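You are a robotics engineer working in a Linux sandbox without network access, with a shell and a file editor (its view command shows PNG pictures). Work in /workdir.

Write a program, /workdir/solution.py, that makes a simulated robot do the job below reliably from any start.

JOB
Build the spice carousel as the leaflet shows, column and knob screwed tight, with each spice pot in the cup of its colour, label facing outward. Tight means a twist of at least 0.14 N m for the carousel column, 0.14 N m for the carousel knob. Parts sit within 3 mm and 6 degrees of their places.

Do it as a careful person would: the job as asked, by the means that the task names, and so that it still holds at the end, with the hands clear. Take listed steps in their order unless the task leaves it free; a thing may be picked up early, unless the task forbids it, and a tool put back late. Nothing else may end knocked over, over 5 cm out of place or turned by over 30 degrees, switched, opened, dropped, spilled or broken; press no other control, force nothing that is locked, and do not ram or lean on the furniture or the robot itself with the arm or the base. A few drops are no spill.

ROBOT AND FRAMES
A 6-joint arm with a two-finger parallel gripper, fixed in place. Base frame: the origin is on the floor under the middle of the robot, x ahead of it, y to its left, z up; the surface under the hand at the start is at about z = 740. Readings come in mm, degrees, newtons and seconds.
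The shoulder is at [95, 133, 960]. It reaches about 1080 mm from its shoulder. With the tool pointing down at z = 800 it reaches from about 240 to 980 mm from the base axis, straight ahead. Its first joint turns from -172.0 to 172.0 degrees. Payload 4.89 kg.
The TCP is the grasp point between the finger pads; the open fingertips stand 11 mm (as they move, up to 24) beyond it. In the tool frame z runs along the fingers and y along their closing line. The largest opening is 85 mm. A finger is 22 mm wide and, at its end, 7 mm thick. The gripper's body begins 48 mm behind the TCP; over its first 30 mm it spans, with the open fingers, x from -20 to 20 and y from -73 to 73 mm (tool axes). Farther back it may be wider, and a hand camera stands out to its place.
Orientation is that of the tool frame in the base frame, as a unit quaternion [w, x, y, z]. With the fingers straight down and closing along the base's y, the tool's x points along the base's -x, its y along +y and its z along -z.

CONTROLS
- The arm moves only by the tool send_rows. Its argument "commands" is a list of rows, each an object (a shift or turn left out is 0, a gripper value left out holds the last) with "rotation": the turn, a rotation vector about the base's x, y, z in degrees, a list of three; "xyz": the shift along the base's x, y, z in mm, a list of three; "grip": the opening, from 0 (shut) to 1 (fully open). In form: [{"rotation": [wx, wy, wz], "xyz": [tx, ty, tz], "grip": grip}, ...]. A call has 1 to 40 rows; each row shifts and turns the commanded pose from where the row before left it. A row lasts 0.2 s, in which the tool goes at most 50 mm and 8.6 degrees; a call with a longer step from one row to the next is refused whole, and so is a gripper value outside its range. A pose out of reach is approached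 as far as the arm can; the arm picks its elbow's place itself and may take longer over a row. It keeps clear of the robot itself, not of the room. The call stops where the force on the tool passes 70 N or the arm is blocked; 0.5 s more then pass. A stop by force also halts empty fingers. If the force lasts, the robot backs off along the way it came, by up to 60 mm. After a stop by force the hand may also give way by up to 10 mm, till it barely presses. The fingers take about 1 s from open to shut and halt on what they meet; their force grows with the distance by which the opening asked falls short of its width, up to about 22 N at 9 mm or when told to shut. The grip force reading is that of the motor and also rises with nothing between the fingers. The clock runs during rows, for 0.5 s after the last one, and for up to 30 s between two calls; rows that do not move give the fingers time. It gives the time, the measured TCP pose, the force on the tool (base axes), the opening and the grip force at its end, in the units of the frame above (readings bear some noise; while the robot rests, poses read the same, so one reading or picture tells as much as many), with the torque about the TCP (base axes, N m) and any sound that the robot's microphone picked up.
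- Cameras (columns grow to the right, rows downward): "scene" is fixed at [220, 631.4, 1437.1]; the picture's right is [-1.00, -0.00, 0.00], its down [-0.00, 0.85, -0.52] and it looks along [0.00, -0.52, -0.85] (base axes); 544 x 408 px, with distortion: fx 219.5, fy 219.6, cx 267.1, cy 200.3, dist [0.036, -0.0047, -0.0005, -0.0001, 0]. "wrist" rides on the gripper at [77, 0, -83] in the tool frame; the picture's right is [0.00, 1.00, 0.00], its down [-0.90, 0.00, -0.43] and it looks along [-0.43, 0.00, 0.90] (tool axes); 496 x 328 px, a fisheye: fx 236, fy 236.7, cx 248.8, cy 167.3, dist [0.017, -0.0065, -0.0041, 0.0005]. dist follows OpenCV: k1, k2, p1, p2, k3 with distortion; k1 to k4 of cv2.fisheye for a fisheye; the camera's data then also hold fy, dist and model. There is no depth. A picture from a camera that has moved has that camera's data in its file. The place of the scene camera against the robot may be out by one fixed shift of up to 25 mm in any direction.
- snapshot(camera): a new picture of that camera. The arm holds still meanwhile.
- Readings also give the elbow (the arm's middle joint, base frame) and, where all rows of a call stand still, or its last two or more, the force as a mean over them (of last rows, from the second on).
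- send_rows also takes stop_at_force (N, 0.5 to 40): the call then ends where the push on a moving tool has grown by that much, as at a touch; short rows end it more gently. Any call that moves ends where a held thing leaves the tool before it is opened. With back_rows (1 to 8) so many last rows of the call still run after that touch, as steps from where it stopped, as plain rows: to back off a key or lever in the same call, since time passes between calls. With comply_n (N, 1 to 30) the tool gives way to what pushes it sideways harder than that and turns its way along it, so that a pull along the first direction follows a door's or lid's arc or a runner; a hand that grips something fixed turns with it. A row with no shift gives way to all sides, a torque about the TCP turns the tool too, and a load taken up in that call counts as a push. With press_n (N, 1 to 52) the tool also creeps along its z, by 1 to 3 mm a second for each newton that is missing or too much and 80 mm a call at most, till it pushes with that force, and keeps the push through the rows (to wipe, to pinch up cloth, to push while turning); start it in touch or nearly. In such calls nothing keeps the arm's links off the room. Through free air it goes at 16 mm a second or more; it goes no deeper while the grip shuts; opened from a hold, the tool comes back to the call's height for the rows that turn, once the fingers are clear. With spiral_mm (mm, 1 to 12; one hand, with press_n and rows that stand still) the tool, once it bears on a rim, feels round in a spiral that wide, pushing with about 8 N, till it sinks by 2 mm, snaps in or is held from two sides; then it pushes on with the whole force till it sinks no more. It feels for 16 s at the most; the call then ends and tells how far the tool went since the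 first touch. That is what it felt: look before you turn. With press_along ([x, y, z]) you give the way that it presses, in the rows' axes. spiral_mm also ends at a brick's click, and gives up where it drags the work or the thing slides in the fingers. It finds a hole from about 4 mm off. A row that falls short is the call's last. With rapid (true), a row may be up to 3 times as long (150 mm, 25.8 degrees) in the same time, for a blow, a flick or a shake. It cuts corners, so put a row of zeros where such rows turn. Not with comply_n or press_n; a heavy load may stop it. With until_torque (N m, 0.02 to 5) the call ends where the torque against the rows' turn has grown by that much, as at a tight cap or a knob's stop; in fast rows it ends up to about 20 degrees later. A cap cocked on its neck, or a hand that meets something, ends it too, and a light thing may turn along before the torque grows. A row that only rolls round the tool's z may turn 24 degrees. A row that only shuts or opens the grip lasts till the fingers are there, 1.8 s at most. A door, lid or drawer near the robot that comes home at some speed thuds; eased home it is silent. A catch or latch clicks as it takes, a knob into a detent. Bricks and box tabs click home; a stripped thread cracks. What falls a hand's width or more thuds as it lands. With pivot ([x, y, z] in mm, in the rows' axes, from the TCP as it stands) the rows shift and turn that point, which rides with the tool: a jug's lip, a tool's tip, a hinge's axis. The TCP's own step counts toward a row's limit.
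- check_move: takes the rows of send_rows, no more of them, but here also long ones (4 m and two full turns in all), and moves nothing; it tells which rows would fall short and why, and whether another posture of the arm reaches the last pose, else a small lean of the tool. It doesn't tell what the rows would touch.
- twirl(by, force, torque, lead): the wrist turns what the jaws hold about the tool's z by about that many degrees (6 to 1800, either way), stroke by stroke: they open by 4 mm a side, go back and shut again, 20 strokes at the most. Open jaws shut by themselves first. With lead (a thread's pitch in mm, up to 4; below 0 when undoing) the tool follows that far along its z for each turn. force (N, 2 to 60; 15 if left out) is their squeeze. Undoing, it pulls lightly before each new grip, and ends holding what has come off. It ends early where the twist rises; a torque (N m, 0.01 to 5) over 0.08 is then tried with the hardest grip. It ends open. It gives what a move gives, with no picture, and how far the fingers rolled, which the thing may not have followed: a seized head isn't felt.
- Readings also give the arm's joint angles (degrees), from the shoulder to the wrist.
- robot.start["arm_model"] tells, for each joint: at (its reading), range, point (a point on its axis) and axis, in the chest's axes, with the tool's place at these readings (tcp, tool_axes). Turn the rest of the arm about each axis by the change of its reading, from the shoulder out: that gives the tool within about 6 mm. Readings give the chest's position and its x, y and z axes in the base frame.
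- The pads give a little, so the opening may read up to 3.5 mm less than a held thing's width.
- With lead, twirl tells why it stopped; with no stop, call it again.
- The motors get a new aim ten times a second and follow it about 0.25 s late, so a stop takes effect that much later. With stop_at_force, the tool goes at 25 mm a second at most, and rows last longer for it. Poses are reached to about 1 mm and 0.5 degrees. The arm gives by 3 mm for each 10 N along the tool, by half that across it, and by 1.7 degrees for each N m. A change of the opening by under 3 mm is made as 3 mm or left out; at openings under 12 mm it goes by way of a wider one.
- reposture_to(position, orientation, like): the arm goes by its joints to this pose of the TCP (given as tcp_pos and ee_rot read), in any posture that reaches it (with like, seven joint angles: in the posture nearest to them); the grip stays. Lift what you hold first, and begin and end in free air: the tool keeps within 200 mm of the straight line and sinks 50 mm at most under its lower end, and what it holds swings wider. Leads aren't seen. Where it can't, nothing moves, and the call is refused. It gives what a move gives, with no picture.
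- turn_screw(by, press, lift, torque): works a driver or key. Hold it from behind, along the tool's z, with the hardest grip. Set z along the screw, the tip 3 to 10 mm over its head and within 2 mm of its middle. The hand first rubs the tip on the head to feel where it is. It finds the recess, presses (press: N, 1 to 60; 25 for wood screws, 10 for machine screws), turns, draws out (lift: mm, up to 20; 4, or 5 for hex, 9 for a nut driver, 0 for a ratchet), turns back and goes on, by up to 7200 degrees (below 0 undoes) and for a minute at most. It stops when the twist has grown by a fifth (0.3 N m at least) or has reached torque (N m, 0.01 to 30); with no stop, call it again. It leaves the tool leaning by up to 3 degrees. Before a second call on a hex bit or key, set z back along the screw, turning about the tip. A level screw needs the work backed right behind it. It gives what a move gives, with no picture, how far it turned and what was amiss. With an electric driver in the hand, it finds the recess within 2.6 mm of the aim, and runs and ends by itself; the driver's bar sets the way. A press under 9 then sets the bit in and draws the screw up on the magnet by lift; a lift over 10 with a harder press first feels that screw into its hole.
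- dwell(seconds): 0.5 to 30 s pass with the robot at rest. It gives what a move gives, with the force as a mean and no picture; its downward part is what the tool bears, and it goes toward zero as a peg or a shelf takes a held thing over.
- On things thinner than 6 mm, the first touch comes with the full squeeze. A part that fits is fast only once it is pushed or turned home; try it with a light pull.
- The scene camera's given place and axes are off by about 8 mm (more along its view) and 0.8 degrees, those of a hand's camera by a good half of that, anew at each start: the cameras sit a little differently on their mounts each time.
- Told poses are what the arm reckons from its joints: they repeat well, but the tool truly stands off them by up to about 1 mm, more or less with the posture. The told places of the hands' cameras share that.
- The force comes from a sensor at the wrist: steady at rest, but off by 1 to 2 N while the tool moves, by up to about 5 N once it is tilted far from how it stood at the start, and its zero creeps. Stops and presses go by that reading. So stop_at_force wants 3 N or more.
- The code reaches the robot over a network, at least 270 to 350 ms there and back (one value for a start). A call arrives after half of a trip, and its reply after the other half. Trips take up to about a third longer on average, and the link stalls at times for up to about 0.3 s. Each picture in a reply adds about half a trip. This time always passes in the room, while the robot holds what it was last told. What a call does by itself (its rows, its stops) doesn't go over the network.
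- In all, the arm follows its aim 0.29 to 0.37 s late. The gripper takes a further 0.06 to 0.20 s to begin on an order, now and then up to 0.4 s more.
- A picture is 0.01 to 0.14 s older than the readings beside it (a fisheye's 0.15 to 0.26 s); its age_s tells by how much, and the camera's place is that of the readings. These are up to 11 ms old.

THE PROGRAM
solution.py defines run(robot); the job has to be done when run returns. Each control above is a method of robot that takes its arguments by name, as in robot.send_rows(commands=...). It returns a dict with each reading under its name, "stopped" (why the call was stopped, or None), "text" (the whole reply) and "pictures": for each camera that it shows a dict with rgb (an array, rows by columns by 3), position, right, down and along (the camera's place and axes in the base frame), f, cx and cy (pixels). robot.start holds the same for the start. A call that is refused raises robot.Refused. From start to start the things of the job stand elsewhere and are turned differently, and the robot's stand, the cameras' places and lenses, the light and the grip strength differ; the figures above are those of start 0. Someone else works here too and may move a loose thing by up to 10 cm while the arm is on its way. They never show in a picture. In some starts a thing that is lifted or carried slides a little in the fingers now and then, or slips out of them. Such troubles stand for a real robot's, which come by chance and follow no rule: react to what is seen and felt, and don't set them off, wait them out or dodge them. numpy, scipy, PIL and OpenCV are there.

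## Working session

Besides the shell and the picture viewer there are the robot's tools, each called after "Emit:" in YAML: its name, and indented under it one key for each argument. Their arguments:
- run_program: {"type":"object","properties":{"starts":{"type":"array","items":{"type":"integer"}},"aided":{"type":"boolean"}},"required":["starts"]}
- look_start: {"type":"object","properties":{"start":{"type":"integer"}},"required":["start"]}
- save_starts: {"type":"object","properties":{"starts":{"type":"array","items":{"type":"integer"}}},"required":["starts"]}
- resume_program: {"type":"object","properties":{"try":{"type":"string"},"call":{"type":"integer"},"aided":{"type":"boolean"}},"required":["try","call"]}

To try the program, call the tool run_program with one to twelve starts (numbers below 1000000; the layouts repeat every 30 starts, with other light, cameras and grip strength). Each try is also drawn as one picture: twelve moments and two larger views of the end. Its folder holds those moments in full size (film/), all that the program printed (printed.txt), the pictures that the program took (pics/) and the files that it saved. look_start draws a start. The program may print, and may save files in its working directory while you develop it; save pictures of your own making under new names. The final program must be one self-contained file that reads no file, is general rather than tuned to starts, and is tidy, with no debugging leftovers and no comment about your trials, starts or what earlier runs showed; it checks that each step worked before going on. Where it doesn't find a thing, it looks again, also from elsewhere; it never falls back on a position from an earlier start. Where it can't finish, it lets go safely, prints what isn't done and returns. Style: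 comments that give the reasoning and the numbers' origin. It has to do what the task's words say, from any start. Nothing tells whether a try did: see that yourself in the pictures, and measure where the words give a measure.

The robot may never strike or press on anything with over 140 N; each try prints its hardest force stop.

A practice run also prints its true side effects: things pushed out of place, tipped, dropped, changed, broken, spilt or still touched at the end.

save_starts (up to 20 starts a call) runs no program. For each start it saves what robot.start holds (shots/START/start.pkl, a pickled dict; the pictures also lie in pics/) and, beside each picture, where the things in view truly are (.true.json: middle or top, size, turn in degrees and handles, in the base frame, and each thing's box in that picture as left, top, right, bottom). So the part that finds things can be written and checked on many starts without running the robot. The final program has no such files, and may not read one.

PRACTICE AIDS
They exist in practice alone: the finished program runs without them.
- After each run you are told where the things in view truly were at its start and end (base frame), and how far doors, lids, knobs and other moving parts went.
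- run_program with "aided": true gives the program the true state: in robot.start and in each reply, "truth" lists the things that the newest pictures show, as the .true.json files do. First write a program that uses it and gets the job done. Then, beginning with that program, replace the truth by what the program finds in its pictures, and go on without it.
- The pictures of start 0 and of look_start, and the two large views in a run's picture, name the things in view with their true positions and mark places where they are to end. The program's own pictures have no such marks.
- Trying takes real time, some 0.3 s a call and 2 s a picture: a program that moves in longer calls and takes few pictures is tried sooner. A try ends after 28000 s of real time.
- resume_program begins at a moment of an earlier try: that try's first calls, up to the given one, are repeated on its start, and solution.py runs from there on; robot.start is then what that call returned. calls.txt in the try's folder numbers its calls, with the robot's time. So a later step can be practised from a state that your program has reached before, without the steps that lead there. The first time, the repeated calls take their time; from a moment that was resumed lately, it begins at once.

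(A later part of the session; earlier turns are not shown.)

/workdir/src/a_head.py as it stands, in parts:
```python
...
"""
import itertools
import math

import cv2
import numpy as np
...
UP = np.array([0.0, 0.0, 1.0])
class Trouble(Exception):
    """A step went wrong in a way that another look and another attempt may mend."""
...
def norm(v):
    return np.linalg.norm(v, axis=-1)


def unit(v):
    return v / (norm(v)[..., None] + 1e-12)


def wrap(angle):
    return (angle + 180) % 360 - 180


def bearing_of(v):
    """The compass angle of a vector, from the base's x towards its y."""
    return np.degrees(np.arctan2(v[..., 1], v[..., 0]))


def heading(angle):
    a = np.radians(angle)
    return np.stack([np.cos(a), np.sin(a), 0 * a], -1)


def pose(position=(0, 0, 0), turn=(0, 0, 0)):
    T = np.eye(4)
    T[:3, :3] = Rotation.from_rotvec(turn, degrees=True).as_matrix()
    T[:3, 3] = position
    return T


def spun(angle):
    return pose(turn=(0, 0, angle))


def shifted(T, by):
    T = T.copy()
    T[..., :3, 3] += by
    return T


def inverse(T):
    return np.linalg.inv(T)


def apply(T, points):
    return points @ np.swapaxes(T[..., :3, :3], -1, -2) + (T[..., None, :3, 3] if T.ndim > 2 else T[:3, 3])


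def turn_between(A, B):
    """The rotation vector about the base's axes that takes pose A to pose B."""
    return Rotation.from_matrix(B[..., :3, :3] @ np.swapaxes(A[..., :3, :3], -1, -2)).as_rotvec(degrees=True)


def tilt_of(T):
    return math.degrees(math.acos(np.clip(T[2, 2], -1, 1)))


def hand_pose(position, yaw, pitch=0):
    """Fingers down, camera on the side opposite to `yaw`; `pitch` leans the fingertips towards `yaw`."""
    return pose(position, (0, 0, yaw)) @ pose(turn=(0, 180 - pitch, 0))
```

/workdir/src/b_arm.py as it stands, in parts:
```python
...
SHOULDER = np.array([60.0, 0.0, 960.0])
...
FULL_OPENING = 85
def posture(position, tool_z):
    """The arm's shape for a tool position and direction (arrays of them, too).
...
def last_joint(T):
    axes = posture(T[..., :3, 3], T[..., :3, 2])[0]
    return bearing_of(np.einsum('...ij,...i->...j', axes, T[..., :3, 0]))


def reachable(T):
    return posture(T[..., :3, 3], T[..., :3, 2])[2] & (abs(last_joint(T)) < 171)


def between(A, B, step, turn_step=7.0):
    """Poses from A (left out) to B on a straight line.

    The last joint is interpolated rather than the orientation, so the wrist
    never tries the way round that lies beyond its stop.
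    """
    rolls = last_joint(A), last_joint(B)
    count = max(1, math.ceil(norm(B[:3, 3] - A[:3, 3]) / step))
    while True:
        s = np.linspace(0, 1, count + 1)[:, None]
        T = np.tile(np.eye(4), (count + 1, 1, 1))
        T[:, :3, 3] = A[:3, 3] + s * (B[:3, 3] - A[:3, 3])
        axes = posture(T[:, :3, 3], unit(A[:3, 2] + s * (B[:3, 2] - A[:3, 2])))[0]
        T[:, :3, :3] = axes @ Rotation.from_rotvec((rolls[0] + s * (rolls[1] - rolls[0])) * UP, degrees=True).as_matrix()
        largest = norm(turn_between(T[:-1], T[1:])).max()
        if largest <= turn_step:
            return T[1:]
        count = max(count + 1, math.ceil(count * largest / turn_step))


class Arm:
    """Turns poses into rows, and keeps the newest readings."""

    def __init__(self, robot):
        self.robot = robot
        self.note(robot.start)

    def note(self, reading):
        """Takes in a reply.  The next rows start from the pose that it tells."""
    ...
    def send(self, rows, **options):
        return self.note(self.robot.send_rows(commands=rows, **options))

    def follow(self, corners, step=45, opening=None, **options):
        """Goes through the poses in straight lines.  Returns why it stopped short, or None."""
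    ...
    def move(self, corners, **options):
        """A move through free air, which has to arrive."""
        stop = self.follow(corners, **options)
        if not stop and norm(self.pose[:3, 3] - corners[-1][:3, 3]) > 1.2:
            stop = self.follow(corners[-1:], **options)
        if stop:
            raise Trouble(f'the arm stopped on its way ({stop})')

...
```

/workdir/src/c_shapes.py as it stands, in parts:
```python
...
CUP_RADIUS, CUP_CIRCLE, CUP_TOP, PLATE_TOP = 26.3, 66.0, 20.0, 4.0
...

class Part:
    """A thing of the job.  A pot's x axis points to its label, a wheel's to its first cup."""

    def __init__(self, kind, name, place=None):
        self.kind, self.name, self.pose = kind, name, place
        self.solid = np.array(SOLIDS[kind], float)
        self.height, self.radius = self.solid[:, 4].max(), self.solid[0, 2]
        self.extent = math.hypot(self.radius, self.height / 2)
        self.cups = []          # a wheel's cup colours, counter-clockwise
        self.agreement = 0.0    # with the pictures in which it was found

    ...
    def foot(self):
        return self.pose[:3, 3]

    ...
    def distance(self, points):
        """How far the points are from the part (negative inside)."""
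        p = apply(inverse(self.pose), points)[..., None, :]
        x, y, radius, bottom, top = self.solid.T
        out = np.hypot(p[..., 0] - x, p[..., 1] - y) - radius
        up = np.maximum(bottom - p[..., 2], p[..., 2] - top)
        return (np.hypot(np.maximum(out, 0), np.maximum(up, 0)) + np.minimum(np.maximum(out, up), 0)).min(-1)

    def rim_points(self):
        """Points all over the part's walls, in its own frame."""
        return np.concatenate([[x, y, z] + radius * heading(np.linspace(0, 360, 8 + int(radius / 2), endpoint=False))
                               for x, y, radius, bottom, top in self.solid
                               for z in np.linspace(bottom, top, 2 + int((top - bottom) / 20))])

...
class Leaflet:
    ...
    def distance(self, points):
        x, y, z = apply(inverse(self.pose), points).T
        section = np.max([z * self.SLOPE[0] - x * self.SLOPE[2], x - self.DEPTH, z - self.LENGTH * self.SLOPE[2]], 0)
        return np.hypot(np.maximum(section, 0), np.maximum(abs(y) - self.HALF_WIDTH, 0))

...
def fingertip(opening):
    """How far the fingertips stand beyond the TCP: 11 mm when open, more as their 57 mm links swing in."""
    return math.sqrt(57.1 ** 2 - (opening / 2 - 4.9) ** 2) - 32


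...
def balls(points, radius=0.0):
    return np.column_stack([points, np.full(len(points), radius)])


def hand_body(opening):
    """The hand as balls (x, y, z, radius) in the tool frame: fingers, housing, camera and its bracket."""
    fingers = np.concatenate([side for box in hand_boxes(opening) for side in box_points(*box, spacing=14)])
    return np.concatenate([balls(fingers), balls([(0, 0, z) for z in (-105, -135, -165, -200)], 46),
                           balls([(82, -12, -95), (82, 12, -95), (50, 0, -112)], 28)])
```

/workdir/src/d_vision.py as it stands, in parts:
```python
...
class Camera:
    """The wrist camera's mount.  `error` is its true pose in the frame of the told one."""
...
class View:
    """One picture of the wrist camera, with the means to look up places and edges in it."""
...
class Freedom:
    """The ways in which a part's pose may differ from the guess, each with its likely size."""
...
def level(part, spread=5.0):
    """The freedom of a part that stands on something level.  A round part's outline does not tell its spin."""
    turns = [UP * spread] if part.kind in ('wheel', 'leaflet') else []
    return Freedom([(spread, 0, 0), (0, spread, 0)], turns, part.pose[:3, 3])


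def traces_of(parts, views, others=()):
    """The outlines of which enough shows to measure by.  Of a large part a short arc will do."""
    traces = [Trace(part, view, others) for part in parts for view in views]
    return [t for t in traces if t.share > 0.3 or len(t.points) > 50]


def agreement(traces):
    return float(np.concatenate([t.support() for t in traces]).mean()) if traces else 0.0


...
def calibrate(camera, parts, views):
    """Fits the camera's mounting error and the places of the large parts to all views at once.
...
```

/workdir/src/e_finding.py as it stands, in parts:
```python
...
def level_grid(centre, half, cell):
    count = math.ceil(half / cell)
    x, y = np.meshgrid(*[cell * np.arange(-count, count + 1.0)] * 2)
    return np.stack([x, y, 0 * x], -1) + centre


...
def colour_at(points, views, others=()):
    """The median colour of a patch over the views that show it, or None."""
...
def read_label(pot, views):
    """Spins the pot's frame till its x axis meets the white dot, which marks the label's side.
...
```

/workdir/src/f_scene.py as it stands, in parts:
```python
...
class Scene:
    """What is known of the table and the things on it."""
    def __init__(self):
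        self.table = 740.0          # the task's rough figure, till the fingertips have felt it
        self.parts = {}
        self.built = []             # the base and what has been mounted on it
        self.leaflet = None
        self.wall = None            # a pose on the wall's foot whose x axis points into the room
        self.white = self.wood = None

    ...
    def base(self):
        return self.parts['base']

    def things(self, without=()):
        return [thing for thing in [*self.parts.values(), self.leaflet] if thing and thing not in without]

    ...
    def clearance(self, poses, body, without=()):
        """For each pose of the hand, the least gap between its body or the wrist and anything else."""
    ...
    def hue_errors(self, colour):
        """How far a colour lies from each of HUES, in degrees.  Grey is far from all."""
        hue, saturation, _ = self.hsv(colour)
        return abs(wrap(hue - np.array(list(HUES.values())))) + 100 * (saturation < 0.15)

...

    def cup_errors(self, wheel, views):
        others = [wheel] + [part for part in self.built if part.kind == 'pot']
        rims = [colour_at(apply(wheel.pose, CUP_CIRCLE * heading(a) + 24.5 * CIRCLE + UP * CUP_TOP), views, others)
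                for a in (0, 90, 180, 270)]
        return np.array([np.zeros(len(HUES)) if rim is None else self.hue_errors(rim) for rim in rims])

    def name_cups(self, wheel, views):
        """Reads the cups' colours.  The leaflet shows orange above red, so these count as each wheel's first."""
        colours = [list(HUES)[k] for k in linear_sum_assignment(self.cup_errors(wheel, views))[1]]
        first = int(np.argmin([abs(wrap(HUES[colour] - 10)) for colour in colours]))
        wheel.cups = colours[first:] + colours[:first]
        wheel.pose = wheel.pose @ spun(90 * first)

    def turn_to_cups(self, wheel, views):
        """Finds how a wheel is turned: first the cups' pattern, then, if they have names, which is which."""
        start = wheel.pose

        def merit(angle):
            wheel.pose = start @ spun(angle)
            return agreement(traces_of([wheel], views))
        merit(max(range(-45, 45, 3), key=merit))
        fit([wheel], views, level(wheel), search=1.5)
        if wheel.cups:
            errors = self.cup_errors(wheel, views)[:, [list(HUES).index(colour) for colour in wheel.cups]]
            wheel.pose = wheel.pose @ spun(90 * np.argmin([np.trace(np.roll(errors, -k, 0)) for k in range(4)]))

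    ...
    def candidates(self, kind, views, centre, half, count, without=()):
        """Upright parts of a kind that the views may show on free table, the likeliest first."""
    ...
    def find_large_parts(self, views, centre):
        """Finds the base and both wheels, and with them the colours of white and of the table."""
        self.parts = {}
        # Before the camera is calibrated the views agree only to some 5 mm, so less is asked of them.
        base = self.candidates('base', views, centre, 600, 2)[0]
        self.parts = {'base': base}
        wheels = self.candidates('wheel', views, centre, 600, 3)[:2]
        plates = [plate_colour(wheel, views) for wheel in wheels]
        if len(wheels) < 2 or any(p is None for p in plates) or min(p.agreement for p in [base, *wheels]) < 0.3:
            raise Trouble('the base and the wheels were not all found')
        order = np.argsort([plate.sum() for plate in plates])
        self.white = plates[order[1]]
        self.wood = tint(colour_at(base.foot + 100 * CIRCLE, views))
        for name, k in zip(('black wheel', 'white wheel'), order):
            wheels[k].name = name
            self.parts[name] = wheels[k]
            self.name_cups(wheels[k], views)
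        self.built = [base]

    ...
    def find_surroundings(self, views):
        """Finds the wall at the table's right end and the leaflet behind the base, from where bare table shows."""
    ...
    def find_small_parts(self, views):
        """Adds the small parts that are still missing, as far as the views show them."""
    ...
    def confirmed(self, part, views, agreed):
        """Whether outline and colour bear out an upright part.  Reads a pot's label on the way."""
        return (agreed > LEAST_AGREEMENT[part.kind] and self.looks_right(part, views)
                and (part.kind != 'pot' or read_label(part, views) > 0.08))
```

```bash
cd /workdir && python3 - <<'EOF'
s=open('src/b_arm.py').read()
a=s.index('def between'); b=s.index('class Arm')
s=s[:a]+'''def posed(position, tool_z, roll):
    """The pose (or poses) with that position, direction of the fingers and angle of the last joint."""
    T = np.tile(np.eye(4), position.shape[:-1] + (1, 1))
    T[..., :3, 3] = position
    T[..., :3, :3] = posture(position, tool_z)[0] @ Rotation.from_rotvec(roll * UP, degrees=True).as_matrix()
    return T


def between(A, B, step, turn_step=7.0):
    """Poses from A (left out) to B on a straight line.

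    The last joint is interpolated rather than the orientation, so the wrist
    never tries the way round that lies beyond its stop.
    """
    rolls = last_joint(A), last_joint(B)
    count = max(1, math.ceil(norm(B[:3, 3] - A[:3, 3]) / step))
    while True:
        s = np.linspace(0, 1, count + 1)[:, None]
        T = posed(A[:3, 3] + s * (B[:3, 3] - A[:3, 3]), unit(A[:3, 2] + s * (B[:3, 2] - A[:3, 2])),
                  rolls[0] + s * (rolls[1] - rolls[0]))
        largest = norm(turn_between(T[:-1], T[1:])).max()
        if largest <= turn_step:
            return T[1:]
        count = max(count + 1, math.ceil(count * largest / turn_step))


'''+s[b:]
open('src/b_arm.py','w').write(s)

s=open('src/a_head.py').read()
s=s.replace('''def inverse(T):''','''def backed(T, distance):
    """The hand's pose drawn back along its fingers."""
    return shifted(T, -distance * T[..., :3, 2])


def inverse(T):''')
s=s.replace("import math\n","import math\nfrom collections import namedtuple\n")
open('src/a_head.py','w').write(s)

s=open('src/f_scene.py').read()
a=s.index('    def cup_errors'); b=s.index('    def turn_to_cups')
s=s[:a]+'''    def cup_errors(self, wheel, views):
        """For each of the wheel's cups, how far its rim's colour lies from each of HUES."""
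        others = [wheel] + [part for part in self.built if part.kind == 'pot']
        rims = [colour_at(apply(wheel.pose, CUP_CIRCLE * heading(a) + 24.5 * CIRCLE + UP * CUP_TOP), views, others)
                for a in (0, 90, 180, 270)]
        return np.array([np.zeros(len(HUES)) if rim is None else self.hue_errors(rim) for rim in rims])

    def name_cups(self, views):
        """Reads the cups' colours.  The leaflet shows orange above red, so these count as each wheel's first."""
        wheels = [self.parts['black wheel'], self.parts['white wheel']]
        errors = np.concatenate([self.cup_errors(wheel, views) for wheel in wheels])
        cups, colours = linear_sum_assignment(errors)
        if errors[cups, colours].max() > 25:
            raise Trouble('the colours of the cups are not clear')
        for wheel, own in zip(wheels, np.array(list(HUES))[colours].reshape(2, 4).tolist()):
            first = int(np.argmin([abs(wrap(HUES[colour] - 10)) for colour in own]))
            wheel.cups = own[first:] + own[:first]
            wheel.pose = wheel.pose @ spun(90 * first)

'''+s[b:]
s=s.replace("            self.name_cups(wheels[k], views)\n","")
s=s.rstrip()+'''

    def measure(self, part, views, spread=4.0):
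        """Refines the pose of a loose part that should be within 2 spreads of where it was.  Tells if it is."""
        trial = copy.copy(part)
        if not self.confirmed(trial, views, fit([trial], views, level(trial, spread), self.things([part]), search=2)):
            return False
        part.pose = trial.pose
        return True

    def find_again(self, part, views, centre, half):
        """Looks for a loose part anywhere near a place.  Tells whether it was found."""
        for found in self.candidates(part.kind, views, centre, half, 5, [part]):
            found.name, found.cups = part.name, part.cups
            if self.confirmed(found, views, found.agreement):
                if part.kind == 'wheel':
                    self.turn_to_cups(found, views)
                part.pose = found.pose
                return True
        return False

    # ---- the carousel

    def wheel_of(self, pot):
        return next(part for part in self.parts.values() if pot.name.split()[0] in part.cups)

    def top_tier(self):
        """The uppermost wheel with the pots on it, or the base while it has no wheel."""
        wheels = [part for part in self.built if part.kind == 'wheel']
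        if not wheels:
            return [self.base]
        return [wheels[-1]] + [part for part in self.built if part.kind == 'pot' and self.wheel_of(part) is wheels[-1]]

    def track_carousel(self, views, spread=2.0):
        """Measures the carousel anew.  Tells whether it shows within 3 spreads of where it was."""
        tier = self.top_tier()
        trial = [copy.copy(part) for part in tier]
        # A wheel spins freely, and its play on the spindle lets it dip by 2 degrees towards a load.
        turns = [(0.7, 0, 0), (0, 0.7, 0), (0, 0, spread)] if tier[0].kind == 'wheel' else []
        others = self.things(tier) + trial
        fit(trial, views, level(trial[0], spread), others, search=3)
        agreed = fit(trial, views, Freedom([(2, 0, 0), (0, 2, 0)], turns, trial[0].foot), others)
        if agreed < LEAST_AGREEMENT[tier[0].kind]:
            return False
        shift = (trial[0].foot - tier[0].foot) * [1, 1, 0]
        for part in self.built:
            part.pose = trial[tier.index(part)].pose if part in tier else shifted(part.pose, shift)
        return True

    def goal(self, part, spin=0.0):
        """Where a part belongs.  A pot's label then points away from the carousel's axis."""
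        if part.kind == 'pot':
            wheel = self.wheel_of(part)
            cup = wheel.pose @ spun(90 * wheel.cups.index(part.name.split()[0]))
            place = apply(cup, np.array([CUP_CIRCLE, 0, CUP_TOP - 4])) - UP * (CUP_TOP - 4 - PLATE_TOP)
            return pose(place, UP * bearing_of(cup[:3, 0]))
        return pose([*self.base.foot[:2], self.table + STACK[part.name]], UP * spin)


'''
open('src/f_scene.py','w').write(s)
s=open('src/a_head.py').read()
s=s.replace("import itertools\n","import copy\nimport itertools\n")
open('src/a_head.py','w').write(s)
s=open('src/c_shapes.py').read()
s=s.replace('''

class Part:''','''# The heights above the table at which the stacked parts' feet come to rest, in the leaflet's order.
STACK = {'first bearing': 14, 'black wheel': 23, 'column': 54, 'second bearing': 124, 'white wheel': 133, 'knob': 164}


class Part:''',1)
open('src/c_shapes.py','w').write(s)
EOF
cat > src/g_plan.py <<'EOF'
# ---------------------------------------------------------------- grasps and routes

# How each kind is held: the height of the pads' contact on the part, how far in from the fingertips
# that lies, the opening that passes the part with 6 to 8 mm a side, and the width that the jaws then read.
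Hold = namedtuple('Hold', 'height depth opening width')
HOLDS = {'bearing': Hold(4.5, 3, 50, 35), 'wheel': Hold(19, 11, 46, 31.5), 'column': Hold(63, 6.5, 42, 25.5),
         'knob': Hold(10, 6, 46, 29.7), 'pot': Hold(55, 10.5, 57, 44)}
STAND_OFF = 90      # drawn back this far from a grasp, fingers and load are clear above the 74 mm pots
LEAST_GAP = 3


def grip_on(part, yaw, pitch, places, table):
    """A pose of the hand in the part's frame whose fingertips clear the table with the part at these places."""
    hold = HOLDS[part.kind]
    tip = fingertip(hold.width)
    grip = backed(hand_pose(UP * hold.height, yaw, pitch), tip - hold.depth)
    corners = np.array([(-11, 0, tip), (11, 0, tip)])
    lack = max((table + 1.2 - apply(T @ grip, corners)[:, 2].min()) / max(-(T @ grip)[2, 2], 0.1) for T in places)
    return backed(grip, max(lack, 0)) if lack < hold.depth else None


def load_body(part, grip):
    return balls(apply(inverse(grip), part.rim_points()))


def rise_over(scene, part, goal):
    """How far above its goal a part hovers: 15 mm over the cup or the spindle that it goes into."""
    tops = [other.foot[2] + other.height for other in scene.built if norm((other.foot - goal[:3, 3])[:2]) < 20]
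    return 15 + (max(tops) - goal[2, 3] if tops else CUP_TOP - PLATE_TOP)


def path_gaps(scene, paths, body, without=()):
    """The least gap along each of several paths of poses; negative for one that the arm cannot follow."""
    gaps = np.full(len(paths), -99.0)
    able = reachable(paths).all(1) & (paths[:, 0, 2, 2] < -0.45)
    if able.any():
        gaps[able] = scene.clearance(paths[able].reshape(-1, 4, 4), body, without).reshape(able.sum(), -1).min(1)
    return gaps


def plan_grasp(scene, part, goals):
    """The grip and the goal that suit each other with most room to spare, or None.

    The fingers point straight down where they can, and lean only for reach or room.
    """
    hand = hand_body(HOLDS[part.kind].opening)
    steps = np.array([0, 12, 25, 45, 65, STAND_OFF])
    flat = [T for T in (part.pose, goals[0]) if abs(T[2, 2]) < 0.5]
    if flat:
        # A part is stood up or laid down by a quarter turn about the closing line, which has to stay level.
        yaws = bearing_of(flat[0][2, :3]) + np.array([0, 180])
        rounds = [[sign * pitch for pitch in (30, 38, 45, 52, 60, 120, 128, 135, 142, 150) for sign in (1, -1)]]
    else:
        yaws, rounds = range(0, 360, 10), [[0], [12, -12], [25, -25], [40, -40]]
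    best, best_merit = None, -np.inf
    for pitches in rounds:
        for yaw, pitch in itertools.product(yaws, pitches):
            grip = grip_on(part, yaw, pitch, [part.pose, goals[0]], scene.table)
            if grip is None:
                continue
            pick, load = part.pose @ grip, load_body(part, grip)
            path = np.array([[backed(pick, step) for step in steps]])
            pick_gap = min(path_gaps(scene, path, hand)[0], path_gaps(scene, path[:, 1:], load, [part])[0] + 2)
            if pick_gap < LEAST_GAP:
                continue
            places = np.array(goals) @ grip
            rises = [rise_over(scene, part, goal) for goal in goals]
            paths = np.array([[backed(place, step) for step in steps] + [shifted(place, UP * (rise + more)) for more in (0, 30)]
                              for place, rise in zip(places, rises)])
            place_gaps = path_gaps(scene, paths, hand, [part])
            # Best is a camera that looks in at the carousel from outside, and little spinning on the way.
            inward = unit((scene.base.foot - places[:, :3, 3] + 0.02 * (scene.base.foot - SHOULDER)) * [1, 1, 0])
            merit = (min(pick_gap, 15) + np.minimum(place_gaps, 15) - 3 * (places[:, :3, 0] * inward).sum(1)
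                     - abs(last_joint(places) - last_joint(pick)) / 90 - abs(last_joint(pick)) / 180 - abs(pitch) / 10 * (not flat))
            merit[place_gaps < LEAST_GAP] = -np.inf
            if merit.max() > best_merit:
                best, best_merit = (grip, goals[merit.argmax()]), merit.max()
        if best:
            return best
    return None


def plan_route(scene, start, end, body, without=()):
    """Corners of the shortest of a family of up-across-down routes that keeps clear of everything."""
    def moved(T, place, height):
        return posed(np.array([*place[:2], max(T[2, 3], height)]), T[:3, 2], last_joint(T))

    # Anything loose may have been moved since it was seen, so the way across always clears the pots.
    floor = scene.table + 85 + max((T[2, 3] - apply(T, body[:, :3])[:, 2] + body[:, 3]).max() for T in (start, end))
    # Between the robot and the leaflet, 500 mm out, the hand has room for any turn.
    hub = SHOULDER + 500 * heading(bearing_of(start[:3, 3] + end[:3, 3] - 2 * SHOULDER))
    routes = []
    for extra, leave, middle, arrive in itertools.product((0, 25, 50, 90, 140, 210), *[(0, 1)] * 3):
        height = floor + extra
        first, last = (moved(T, T[:3, 3] + 140 * pull * unit((hub - T[:3, 3]) * [1, 1, 0]), height)
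                       for T, pull in ((start, leave), (end, arrive)))
        through = posed(np.array([*hub[:2], (first[2, 3] + last[2, 3]) / 2]), unit(start[:3, 2] + end[:3, 2]),
                        (last_joint(start) + last_joint(end)) / 2)
        route = [start, moved(start, start[:3, 3], height), first, *[through] * middle, last, moved(end, end[:3, 3], height), end]
        lengths = [norm((A - B)[:3, 3]) + norm(turn_between(A, B)) for A, B in zip(route, route[1:])]
        routes.append((sum(lengths) + extra, [B for B, length in zip(route[1:], lengths) if length > 0.5 or B is end]))
    if norm((start - end)[:3, 3]) < 30:
        routes.append((0, [end]))
    for _, route in sorted(routes, key=lambda entry: entry[0]):
        poses = np.concatenate([between(A, B, 15) for A, B in zip([start] + route, route)])
        from_start, from_end = norm(poses[:, :3, 3] - start[:3, 3]), norm(poses[:, :3, 3] - end[:3, 3])
        # 12 mm cover the corners that the arm cuts; the ends may be as tight as a grasp is.
        wanted = np.minimum(12, 2 + 0.1 * np.minimum(from_start, from_end))
        if (reachable(poses) | (from_start < 30)).all() and (scene.clearance(poses, body, without) > wanted).all():
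            return route
    raise Trouble('no clear route')


EOF
cat > src/h_job.py <<'EOF'
# ---------------------------------------------------------------- the job

PITCH = 1.25                            # of both threads, M8
THREAD = {'column': 5.0, 'knob': 3.6}   # how far each sinks from the thread's start to its seat
TIGHT = 0.14                            # N m, from the task
SURVEY_HEIGHT = 315                     # 40 mm of air between the open fingertips and the leaflet's top


class Job:
    def __init__(self, robot):
        self.robot = robot
        self.arm = Arm(robot)
        self.camera = Camera(robot.start, self.arm.pose)
        self.scene = Scene()
        self.load = self.grip = None        # the part in the hand, and the hand's pose in its frame

    # ---- moving and looking

    def look(self):
        picture = self.robot.snapshot(camera='wrist')['pictures']['wrist']
        return View(picture, self.camera, self.arm.pose[:3, 3], self.arm.width)

    def travel(self, target, opening=None):
        body = hand_body(self.arm.width)
        if opening is not None:
            body = np.concatenate([body, hand_body(opening)])
        if self.load:
            body = np.concatenate([body, load_body(self.load, self.grip)])
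        route = plan_route(self.scene, self.arm.aim, target, body, [self.load])
        self.arm.move(route, step=30 if self.load else 45, opening=opening)

    def view_from(self, target):
        """A picture with the empty hand at the target, or as near to it as reach and room allow."""
        hub = SHOULDER + 520 * heading(bearing_of(self.scene.base.foot - SHOULDER) if self.scene.parts else 45)
        for share in np.arange(0, 1.01, 0.04):
            near = shifted(target, share * (hub - target[:3, 3]) * [1, 1, 0])
            if reachable(near) and self.scene.clearance(near[None], hand_body(FULL_OPENING))[0] > 20:
                self.travel(near, FULL_OPENING)
                return self.look()
        raise Trouble('no room to look')

    def view_over(self, place, height, turn=0, pitch=0):
        """A picture with the fingers pointing at a place on the table, the camera on the robot's side unless turned."""
        target = hand_pose([*place[:2], self.scene.table], bearing_of(self.scene.wall[:3, 0]) - 90 + turn, pitch)
        return self.view_from(backed(target, height))

    # ---- getting to know the scene

    def sweep(self):
        """Pictures of the whole table in two rows, with the wall and the base as landmarks."""
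        wall = self.scene.wall
        depth = (self.scene.base.foot - wall[:3, 3]) @ wall[:3, 1]
        lanes = [230, 470, 730, 970]        # the table is 1200 mm long
        stops = [(x, depth + 50) for x in lanes] + [(x, depth - 130) for x in lanes[::-1]]
        return [self.view_over(apply(wall, np.array([x, y, 0])), SURVEY_HEIGHT) for x, y in stops]

    def survey(self):
        scene, arm = self.scene, self.arm
        scene.parts, scene.leaflet = {}, None
        self.camera.error = np.eye(4)
        arm.move([shifted(arm.aim, UP * (scene.table + SURVEY_HEIGHT - arm.aim[2, 3]))], opening=FULL_OPENING)
        # The table stands ahead and to the left.  Three pictures from a safe arc show nearly all of it.
        angles = (10, 45, 80) if bearing_of(arm.pose[:3, 3] - SHOULDER) < 45 else (80, 45, 10)
        wide = [self.view_from(hand_pose([*(SHOULDER + 490 * heading(a))[:2], scene.table + SURVEY_HEIGHT], a)) for a in angles]
        scene.find_large_parts(wide, SHOULDER + 520 * heading(45))
        scene.find_surroundings(wide)
        # 190 mm keep the fingertips well above the column, which has not been found yet.
        close = [self.view_over(scene.base.foot, 190, *turn) for turn in ((-90, 0), (90, 0), (0, 22), (0, 0))]
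        large = list(scene.parts.values())
        calibrate(self.camera, large, wide + close)
        for part in large:
            if min(agreement([trace]) for trace in traces_of([part], wide + close, large) if trace.share > 0.5) < 0.45:
                raise Trouble(f'the {part.name} has moved')
        views = self.sweep()
        scene.name_cups(wide + close)
        missing = scene.find_small_parts(views + close)
        if missing:
            # One that was moved between two pictures shows in fresh ones.
            missing = scene.find_small_parts(self.sweep())
        if missing:
            raise Trouble(f'not found: {", ".join(missing)}')
        self.feel_table()
        calibrate(self.camera, large, wide + close)

    def free_spots(self, radius):
        """Places between the parts, so surely on the table, with room for a thing of that radius; roomiest first."""
        scene = self.scene
        grid = level_grid(np.array([*scene.base.foot[:2], scene.table]), 500, 20).reshape(-1, 3)
        grid = grid[[cv2.pointPolygonTest(scene.field, tuple(p[:2]), True) > 0 for p in grid]]
        room = np.min([thing.distance(grid + UP * z) for thing in scene.things([self.load]) for z in (3, 135)], 0)
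        order = np.argsort(-room)
        return grid[order][room[order] > radius]

    def feel_table(self):
        """Touches the table with the open fingertips, since the bearings are taken 1.5 mm above it."""
        scene, arm = self.scene, self.arm
        scene.field = cv2.convexHull(np.float32([part.foot[:2] for part in scene.parts.values()]))
        tip, body = fingertip(FULL_OPENING), hand_body(FULL_OPENING)
        for spot, turn in itertools.product(self.free_spots(45), (0, -90, 90)):
            touch = hand_pose(spot + UP * (tip + 12), bearing_of(spot - SHOULDER) + turn)
            if path_gaps(scene, np.array([[backed(touch, d) for d in range(0, 101, 20)]]), body)[0] > 14:
                break
        else:
            return
        self.travel(backed(touch, 100), FULL_OPENING)
        if not arm.follow([touch], step=5, stop_at_force=5) and arm.follow([backed(touch, -24)], step=1, stop_at_force=4):
            change = arm.pose[2, 3] - tip - scene.table
            scene.table += change
            for thing in scene.things():
                thing.pose = shifted(thing.pose, UP * change)
        arm.move([backed(touch, 100)])

    def search_for(self, part):
        """Finds a loose part that is not where it was: near there first, then all over the table."""
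        scene, centre = self.scene, part.foot.copy()
        side = 70 * scene.wall[:3, 0]
        views = [self.view_over(centre + offset, 270) for offset in (side, -side)]
        if not (scene.find_again(part, views, centre, 220) or scene.find_again(part, self.sweep(), scene.base.foot, 660)):
            raise Trouble(f'the {part.name} is not to be found')

    def find_carousel(self):
        scene = self.scene
        for spread in (4, 40):
            if scene.track_carousel([self.view_over(scene.base.foot, 300)], spread):
                scene.track_carousel([self.view_over(scene.base.foot, scene.top_tier()[0].foot[2] - scene.table + 170)])
                return
        raise Trouble('the carousel is not to be found')

    # ---- taking and putting

    def holds(self, part):
        return abs(self.arm.width - HOLDS[part.kind].width) < 3

    def take(self, part, grip):
        """Looks at the part from above its grasp, grips it and lifts it."""
        arm, hold = self.arm, HOLDS[part.kind]
        planned = part.pose @ grip
        self.travel(backed(planned, STAND_OFF), hold.opening)
        if not self.scene.measure(part, [self.look()]):
            raise Trouble(f'the {part.name} is not where it was')
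        pick = part.pose @ grip
        if norm(turn_between(planned, pick)) > 12:
            raise Trouble(f'the {part.name} has been turned')
        # Briskly till the fingertips are 8 mm from the part, then by feel.
        arm.move([backed(pick, min(STAND_OFF, part.height - hold.height + hold.depth + 8))], step=25)
        if arm.follow([pick], step=4, stop_at_force=5) and norm((arm.pose - pick)[:3, 3]) > 2.5:
            raise Trouble(f'the fingers met something on their way to the {part.name}')
        hand = arm.pose
        arm.grip(0)
        if not self.holds(part):
            raise Trouble(f'the jaws read {arm.width:.0f} mm, which is not the {part.name}')
        # The jaws have pushed the part into their middle plane.
        part.pose = shifted(part.pose, hand[:3, 1] * ((hand[:3, 3] - apply(part.pose, UP * hold.height)) @ hand[:3, 1]))
        self.load, self.grip = part, inverse(part.pose) @ hand
        arm.move([backed(pick, STAND_OFF)], step=15)

    def measure_load(self, view):
        """Measures how the part sits in the hand: the pads let it slide in their plane and swing about the closing line."""
        part, tool = self.load, view.tool
        part.pose = tool @ inverse(self.grip)
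        x, y, z = tool[:3, :3].T
        contact = apply(part.pose, UP * HOLDS[part.kind].height)
        slid = copy.copy(part)
        kept = fit([part], [view], Freedom([x, y / 2, z / 3], [y / 3] + [UP] * (part.kind == 'wheel'), contact))
        moved = fit([slid], [view], Freedom([2 * x, y / 2, 3 * z], [3 * y], contact), search=4)
        # One picture tells depth poorly, so a slide is believed only where it explains the picture better.
        if moved > kept + 0.06:
            part.pose = slid.pose
        if part.kind == 'pot':
            trial = copy.copy(part)
            if read_label(trial, [view]) > 0.15:
                part.pose = trial.pose
        self.grip = inverse(part.pose) @ tool
        return kept, moved

    def lower_onto(self, place):
        """Lowers the load by feel till the hand is at the place.  Tells whether it got there."""
        arm = self.arm
        arm.follow([shifted(place, -UP * 4)], step=2, stop_at_force=4)
        for radius in (3, 4):
            if arm.pose[2, 3] < place[2, 3] + 2 or not self.holds(self.load):
                break
            # The clearances are under a millimetre, so a part often lands on a rim first.
            arm.send([{}] * 5, press_n=8, spiral_mm=radius, press_along=[0, 0, -1])
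        return abs(arm.pose[2, 3] - place[2, 3]) < 2.5 and self.holds(self.load)

    def let_go(self):
        """Opens the jaws and draws them off the part."""
        part, self.load = self.load, None
        part.pose = self.arm.pose @ inverse(self.grip)
        self.arm.grip(HOLDS[part.kind].opening)
        self.arm.move([backed(self.arm.aim, STAND_OFF)], step=20)

    def fit_load(self, spin):
        """Brings the load over its goal, measures both in one picture, and lowers it home."""
        scene, arm, part = self.scene, self.arm, self.load
        for _ in range(3):
            goal = scene.goal(part, spin)
            rise = UP * rise_over(scene, part, goal)
            hover = shifted(goal @ self.grip, rise)
            self.travel(hover)
            view = self.look()
            self.measure_load(view)
            # A wheel in the hand hides the carousel; the picture after the step before has to do.
            if part.kind != 'wheel' and not scene.track_carousel([view]):
                raise Trouble('the carousel is not where it was')
            place = scene.goal(part, spin) @ self.grip
            if norm(place[:3, 3] + rise - hover[:3, 3]) > 6 or norm(turn_between(place, hover)) > 6:
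                continue
            arm.move([shifted(place, rise - UP * 9)], step=10)
            if self.lower_onto(shifted(place, UP * THREAD.get(part.kind, 0))):
                return
            arm.move([shifted(arm.pose, UP * (hover[2, 3] - arm.pose[2, 3]))], step=10)
        raise Trouble(f'the {part.name} does not go home')

    def screw_tight(self, part):
        """Runs the part down its thread, then proves the twist with the wrist's torque sensor."""
        arm = self.arm
        for _ in range(4):
            # Twice the twist asked for leaves a margin and is still short of what the pads can pass on.
            reply = arm.note(self.robot.twirl(by=1800, force=20, torque=2 * TIGHT, lead=PITCH))
            if not reply['stopped']:
                continue
            arm.grip(0)
            idle = arm.reading['ft_torque'][2]
            arm.send([{'rotation': [0, 0, -2]}] * 10, until_torque=1.6 * TIGHT)
            twist = arm.reading['ft_torque'][2] - idle
            if arm.reading['stopped'] and twist > 1.2 * TIGHT:
                return twist
        raise Trouble(f'the {part.name} does not come tight')

    def placing_error(self, part, views):
        """How far (mm) a mounted part is seen from its goal, and a pot's label (degrees) from outward."""
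        scene = self.scene
        if not scene.track_carousel(views):
            return np.inf, 0
        seen = copy.copy(part)
        others = scene.things([part])
        if fit([seen], views, Freedom(np.eye(3), pivot=seen.foot), others, search=2) < LEAST_AGREEMENT[part.kind] - 0.1:
            return np.inf, 0
        goal = scene.goal(part)
        if part.kind != 'pot':
            return norm(seen.foot - goal[:3, 3]), 0
        read_label(seen, views)
        part.pose = seen.pose
        return norm(seen.foot - goal[:3, 3]), wrap(bearing_of(seen.pose[:3, 0]) - bearing_of(goal[:3, 0]))

    def goals(self, part):
        scene = self.scene
        if part.kind == 'pot':
            return [scene.goal(part)]
        if part.name == 'white wheel':       # cup above cup, as the leaflet shows
            return [scene.goal(part, bearing_of(scene.parts['black wheel'].pose[:3, 0]))]
        # With a gap between two cups facing the leaflet, the hand has most room at all four.
        spins = bearing_of(scene.leaflet.pose[:3, 0]) + np.arange(45, 405, 90 if part.kind == 'wheel' else 45)
        return [scene.goal(part, spin) for spin in spins]

    def set_down(self, goal):
        """Stands the load on the table."""
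        arm, place = self.arm, goal @ self.grip
        self.travel(shifted(place, UP * 25))
        self.measure_load(self.look())
        place = goal @ self.grip
        arm.move([shifted(place, UP * 12)], step=10)
        arm.follow([shifted(place, -UP * 8)], step=2, stop_at_force=4)
        self.let_go()

    def shift(self, part):
        """Stands a part on a free spot, from where it can be taken in the way that its goal asks for."""
        for spot in self.free_spots(part.radius + 25)[:40:8]:
            plan = plan_grasp(self.scene, part, [pose(spot, UP * spin) for spin in range(0, 360, 45)])
            if plan:
                self.take(part, plan[0])
                return self.set_down(plan[1])
        raise Trouble(f'the {part.name} cannot be reached')

    def mount(self, part):
        scene = self.scene
        plan = plan_grasp(scene, part, self.goals(part))
        if not plan:
            self.shift(part)
            plan = plan_grasp(scene, part, self.goals(part))
        if not plan:
            raise Trouble(f'no room to bring the {part.name} to its place')
        self.take(part, plan[0])
        spin = bearing_of(plan[1][:3, 0])
        self.fit_load(spin)
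        twist = self.screw_tight(part) if part.kind in THREAD else None
        self.let_go()
        part.pose = scene.goal(part, spin)
        scene.built.append(part)
        offset, label = self.placing_error(part, [self.look()])
        print(f'{part.name}: {offset:.1f} mm from its place' + f', label {label:+.1f} degrees' * (part.kind == 'pot')
              + (f', tight at {twist:.2f} N m' if twist else ''))
        if offset > 3:
            scene.built.remove(part)
            raise Trouble(f'the {part.name} is not seen in its place')

    def recover(self, part):
        """After a trouble: empties the hand safely and finds the carousel and the part anew."""
        arm, scene = self.arm, self.scene
        if self.load and self.holds(part):
            spot = self.free_spots(part.radius + 10)[0]
            self.set_down(pose(spot, UP * bearing_of((arm.pose @ inverse(self.grip))[:3, 0])))
        else:
            if self.load:
                part.pose = pose([*arm.pose[:2, 3], scene.table])
            self.load = None
            arm.grip(HOLDS[part.kind].opening)
            arm.move([backed(arm.aim, max(0, scene.table + 160 - arm.pose[2, 3]))], step=20)
        self.search_for(part)
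        self.find_carousel()

    def steps(self):
        """The leaflet's order.  Opposite cups are filled in turn, which keeps a wheel level."""
        parts = self.scene.parts
        lower, upper = ([f'{parts[wheel].cups[k]} pot' for k in (0, 2, 1, 3)] for wheel in ('black wheel', 'white wheel'))
        stack = list(STACK)
        return [parts[name] for name in stack[:3] + lower + stack[3:] + upper]

    def build(self):
        for attempt in range(3):
            try:
                self.survey()
                break
            except Trouble as trouble:
                print(f'Survey: {trouble}.')
                if attempt == 2:
                    raise
        self.find_carousel()
        for part in self.steps():
            for attempt in range(6):
                try:
                    if attempt:
                        self.recover(part)
                    self.mount(part)
                    break
                except Trouble as trouble:
                    print(f'{part.name}: {trouble}.')
                    if attempt == 5:
                        raise
        self.view_over(self.scene.base.foot, 350)


def run(robot):
    job = Job(robot)
    try:
        job.build()
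    except Trouble as trouble:
        print('Not done:', trouble)
EOF
cat > src/z_dev.py <<'EOF'


# ======== development harness (not part of the final program)
import pickle, time, traceback, builtins
NAMES={'chilli':'red','curry':'yellow','pepper':'green','salt':'blue','five':'orange','garlic':'purple','cumin':'teal','ginger':'pink'}
LOG=open('log.txt','w'); DEV=dict(calls=0,truth={},job=None,n=0,t=0,notes=[])
def log(*a):
    LOG.write('[%d %.0f] '%(DEV['calls'],DEV['t'])+' '.join(str(np.round(x,2).tolist()) if isinstance(x,(np.ndarray,float,np.floating)) else str(x) for x in a)+'\n'); LOG.flush()
def print(*a):
    log('PRINT',*a); t=' '.join(map(str,a))
    if 'from its place' not in t: DEV['notes'].append('[%d]'%DEV['calls']+t)
def tmatch(part,truth):
    c=[t for t in truth if t['name'].endswith(part.kind) and (part.kind not in('pot','wheel') or NAMES.get(t['name'].split()[0],t['name'].split()[0])==part.name.split()[0])]
    return min(c,key=lambda t:norm(part.middle-t['centre'])) if c else None
def terr(part):
    t=tmatch(part,DEV.get('last',[])) if part.pose is not None else None
    if not t: return 'no truth'
    return 'true %s yaw %s tilt %s | est-true %s dyaw %.1f tilt %.1f'%(t['centre'],t['yaw'],t['tilt'],np.round(part.middle-t['centre'],1).tolist(),wrap(bearing_of(part.pose[:3,0])-t['yaw']+90),tilt_of(part.pose))
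class Spy:
    def __init__(s,r): s.r=r; s.start=r.start; s.Refused=r.Refused
    def __getattr__(s,k):
        def f(**kw):
            r=getattr(s.r,k)(**kw); DEV['calls']+=1; DEV['t']=r.get('time',DEV['t'])
            if 'truth' in r: DEV['last']=r['truth']
            if k=='snapshot':
                DEV['n']+=1; j=DEV['job']
                if kw['camera']=='wrist':
                    st=dict(error=j.camera.error,told=j.camera.told,scene=j.scene,load=j.load,grip=j.grip)
                    pickle.dump(dict(r,tcp_pos=j.arm.reading['tcp_pos'],ee_rot=j.arm.reading['ee_rot'],width=j.arm.width,state=plain(st)),open('snap_%03d_%d.pkl'%(DEV['n'],DEV['calls']),'wb'))
                log('  snap',DEV['n'])
            else:
                known=('time','tcp_pos','ee_rot','ft_force','ft_torque','width','grasp_force','joint angles','elbow','chest','joints allow','truth','stopped')
                extra=[l[:150] for l in r['text'].split('\n') if not l.startswith(known)]
                log('  ',k,len(kw.get('commands',[])),{a:b for a,b in kw.items() if a!='commands'} or '',r['tcp_pos'],'F',r['ft_force'],'Tz',r['ft_torque'][2],'w',r['width'],r['stopped'] or '',extra or '')
            return r
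        return f
def plain(o):
    if isinstance(o,(Part,Leaflet,Scene)): return {'__':type(o).__name__,**plain(o.__dict__)}
    if isinstance(o,dict): return {k:plain(v) for k,v in o.items()}
    if isinstance(o,list): return [plain(v) for v in o]
    return o
def traced(cls,name,after=None):
    f=getattr(cls,name)
    def g(self,*a,**k):
        p=[x for x in a if isinstance(x,Part)] or ([self.load] if getattr(self,'load',None) else [])
        t0=time.process_time()
        r=f(self,*a,**k)
        log(name,p[0].name if p else '','->',np.round(r,2).tolist() if isinstance(r,(tuple,float)) else r if isinstance(r,(bool,np.bool_)) else '',terr(p[0]) if p else '',after(self) if after else '','cpu %.1f'%(time.process_time()-t0))
        return r
    setattr(cls,name,g)
for n_ in ('measure','find_again'): traced(Scene,n_)
traced(Scene,'track_carousel',lambda s:terr(s.top_tier()[0]))
for n_ in ('measure_load','lower_onto','screw_tight','placing_error','shift','recover','mount'): traced(Job,n_)
traced(Job,'survey',lambda j:'table %.1f cal %s'%(j.scene.table,np.round(j.camera.error[:3,3],1)))
def judge(T):
    g={t['name']:t for t in T}; out=[]; B=g.get('carousel base') or g.get('white carousel wheel')
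    if not B: return 'no base seen'
    B=np.array(B['centre'][:2]); worst=0; n=0
    for t in T:
        c=np.array(t['centre']); r=norm(c[:2]-B); nm=t['name']; z=t['foot_top_z'][0]-740
        if nm.endswith('pot'):
            col=NAMES[nm.split()[0]]; up=col in('purple','teal','pink','orange'); w=g.get(('white' if up else 'black')+' carousel wheel')
            k={'yellow':0,'green':1,'blue':2,'red':3,'purple':0,'teal':1,'pink':2,'orange':3}[col]
            az=w['yaw']+90*k if w else float(bearing_of(c[:2]-B)); e=norm(c[:2]-B-66*heading(az)[:2]); la=wrap(t['yaw']-90-az); worst=max(worst,abs(la)); n+=1
            if e>2.5 or abs(la)>4.5 or abs(z-(137 if up else 27))>2.5 or t['tilt']>3: out.append('%s e%.1f label%.0f z%.0f tilt%s'%(col,e,la,z,t['tilt']))
        elif nm!='leaflet' and 'base' not in nm:
            zs={'thrust bearing':(14,124),'black carousel wheel':(23,),'white carousel wheel':(133,),'carousel column':(54,),'carousel knob':(164,)}[nm]; n+=1
            if r>2 or min(abs(z-q) for q in zs)>(3 if 'wheel' in nm else 1.1): out.append('%s r%.1f z%.0f'%(nm,r,z))
    return ('BAD '+'; '.join(out) if out else 'GOOD')+' seen %d worst label %.0f'%(n,worst)
_init=Job.__init__
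def init(self,robot): DEV['job']=self; _init(self,robot)
Job.__init__=init
real_run=run
def run(robot):
    spy=Spy(robot)
    try: real_run(spy)
    except Exception: log(traceback.format_exc()); DEV['notes'].append('CRASH '+traceback.format_exc()[-300:])
    if 'truth' in robot.start:
        T={}
        for cam in ('scene','wrist'):
            for t in spy.snapshot(camera=cam)['truth']: T[t['name'],tuple(t['centre'])]=t
        DEV['notes'].append(judge(list(T.values()))); log(list(T.values()))
    log(DEV['notes']); builtins.print(' '.join(DEV['notes'])[-700:])
EOF
cat > build.py <<'EOF'
import glob,sys
fs=sorted(glob.glob('/workdir/src/[a-y]_*.py'))+(['/workdir/src/z_dev.py'] if 'dev' in sys.argv else [])
s=''.join(open(f).read() for f in fs)
compile(s,'solution.py','exec'); open('/workdir/solution.py','w').write(s); print(len(s.split('\n')),'lines')
EOF
sed -i 's/        self.white = self.wood = None/        self.white = self.wood = None\n        self.field = None           # the outline of the ground that the parts stood on at first/' src/f_scene.py
python3 build.py dev
```

```text
1520 lines
```

Emit:
run_program:
  starts: [34]
  aided: true

```text
start 34: the program ran to its end; ended at 358 s after 98 calls; force stops 5, the hardest at 99 N; side effects: spinner column is still touched; picture: runs/015_start34/film.png
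truly, at the start (base frame, mm): carousel base middle [491.0, 371.0, 773.0], turned -45.0 degrees; thrust bearing middle [233.0, 703.0, 744.0], turned 60.0 degrees; black carousel wheel middle [262.0, 417.0, 755.0], turned -67.0 degrees; chilli pot middle [334.0, 579.0, 777.0], turned 48.0 degrees; curry pot middle [803.0, 139.0, 777.0], turned 0.0 degrees; pepper pot middle [353.0, 251.0, 777.0], turned -128.0 degrees; salt pot middle [730.0, 98.0, 777.0], turned -97.0 degrees; thrust bearing middle [608.0, 318.0, 744.0], turned -5.0 degrees; white carousel wheel middle [529.0, 161.0, 755.0], turned -25.0 degrees; five spice pot middle [752.0, 259.0, 777.0], turned -127.0 degrees; garlic pot middle [100.0, 564.0, 777.0], turned -137.0 degrees; cumin pot middle [469.0, 549.0, 777.0], turned -137.0 degrees; ginger pot middle [692.0, -98.0, 777.0], turned 43.0 degrees; carousel column middle [650.0, 272.0, 801.0], turned -29.0 degrees; carousel knob middle [364.0, 695.0, 758.0], turned -137.0 degrees; leaflet middle [749.0, 467.0, 873.0], turned -47.0 degrees
truly, at the end (base frame, mm): black carousel wheel middle [229.0, 414.0, 778.0], turned -94.0 degrees; chilli pot middle [334.0, 579.0, 777.0], turned 48.0 degrees; curry pot middle [803.0, 139.0, 777.0], turned 0.0 degrees; pepper pot middle [353.0, 251.0, 777.0], turned -128.0 degrees; salt pot middle [730.0, 98.0, 777.0], turned -97.0 degrees; thrust bearing middle [608.0, 318.0, 744.0], turned -5.0 degrees; white carousel wheel middle [529.0, 161.0, 755.0], turned -25.0 degrees; five spice pot middle [752.0, 259.0, 777.0], turned -127.0 degrees; garlic pot middle [100.0, 564.0, 777.0], turned -137.0 degrees; cumin pot middle [469.0, 549.0, 777.0], turned -137.0 degrees; ginger pot middle [692.0, -98.0,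 777.0], turned 43.0 degrees; carousel column middle [229.0, 415.0, 856.0], turned -34.0 degrees; carousel knob middle [364.0, 695.0, 758.0], turned -137.0 degrees
topped in row 2: the force on the tool passed its limit at 95 N (the readings are from after the stop); the commanded pose is now the measured one). [96]Not done: the arm stopped on its way (stopped in row 2: the force on the tool passed its limit at 95 N (the readings are from after the stop); the commanded pose is now the measured one) BAD red e234.3 label142 z0 tilt0; yellow e615.2 label4 z0 tilt0; green e168.7 label146 z0 tilt0; blue e626.3 label87 z0 tilt0; thrust bearing r391.0 z0; white carousel wheel r392.4 z0; orange e559.1 label-102 z0 tilt0; purple e259.4 label158 z0 tilt0; teal e225.0 label68 z0 tilt0; carousel knob r311.7 z0; pink e751.5 label158 z0 tilt0 seen 13 worst label 158
```

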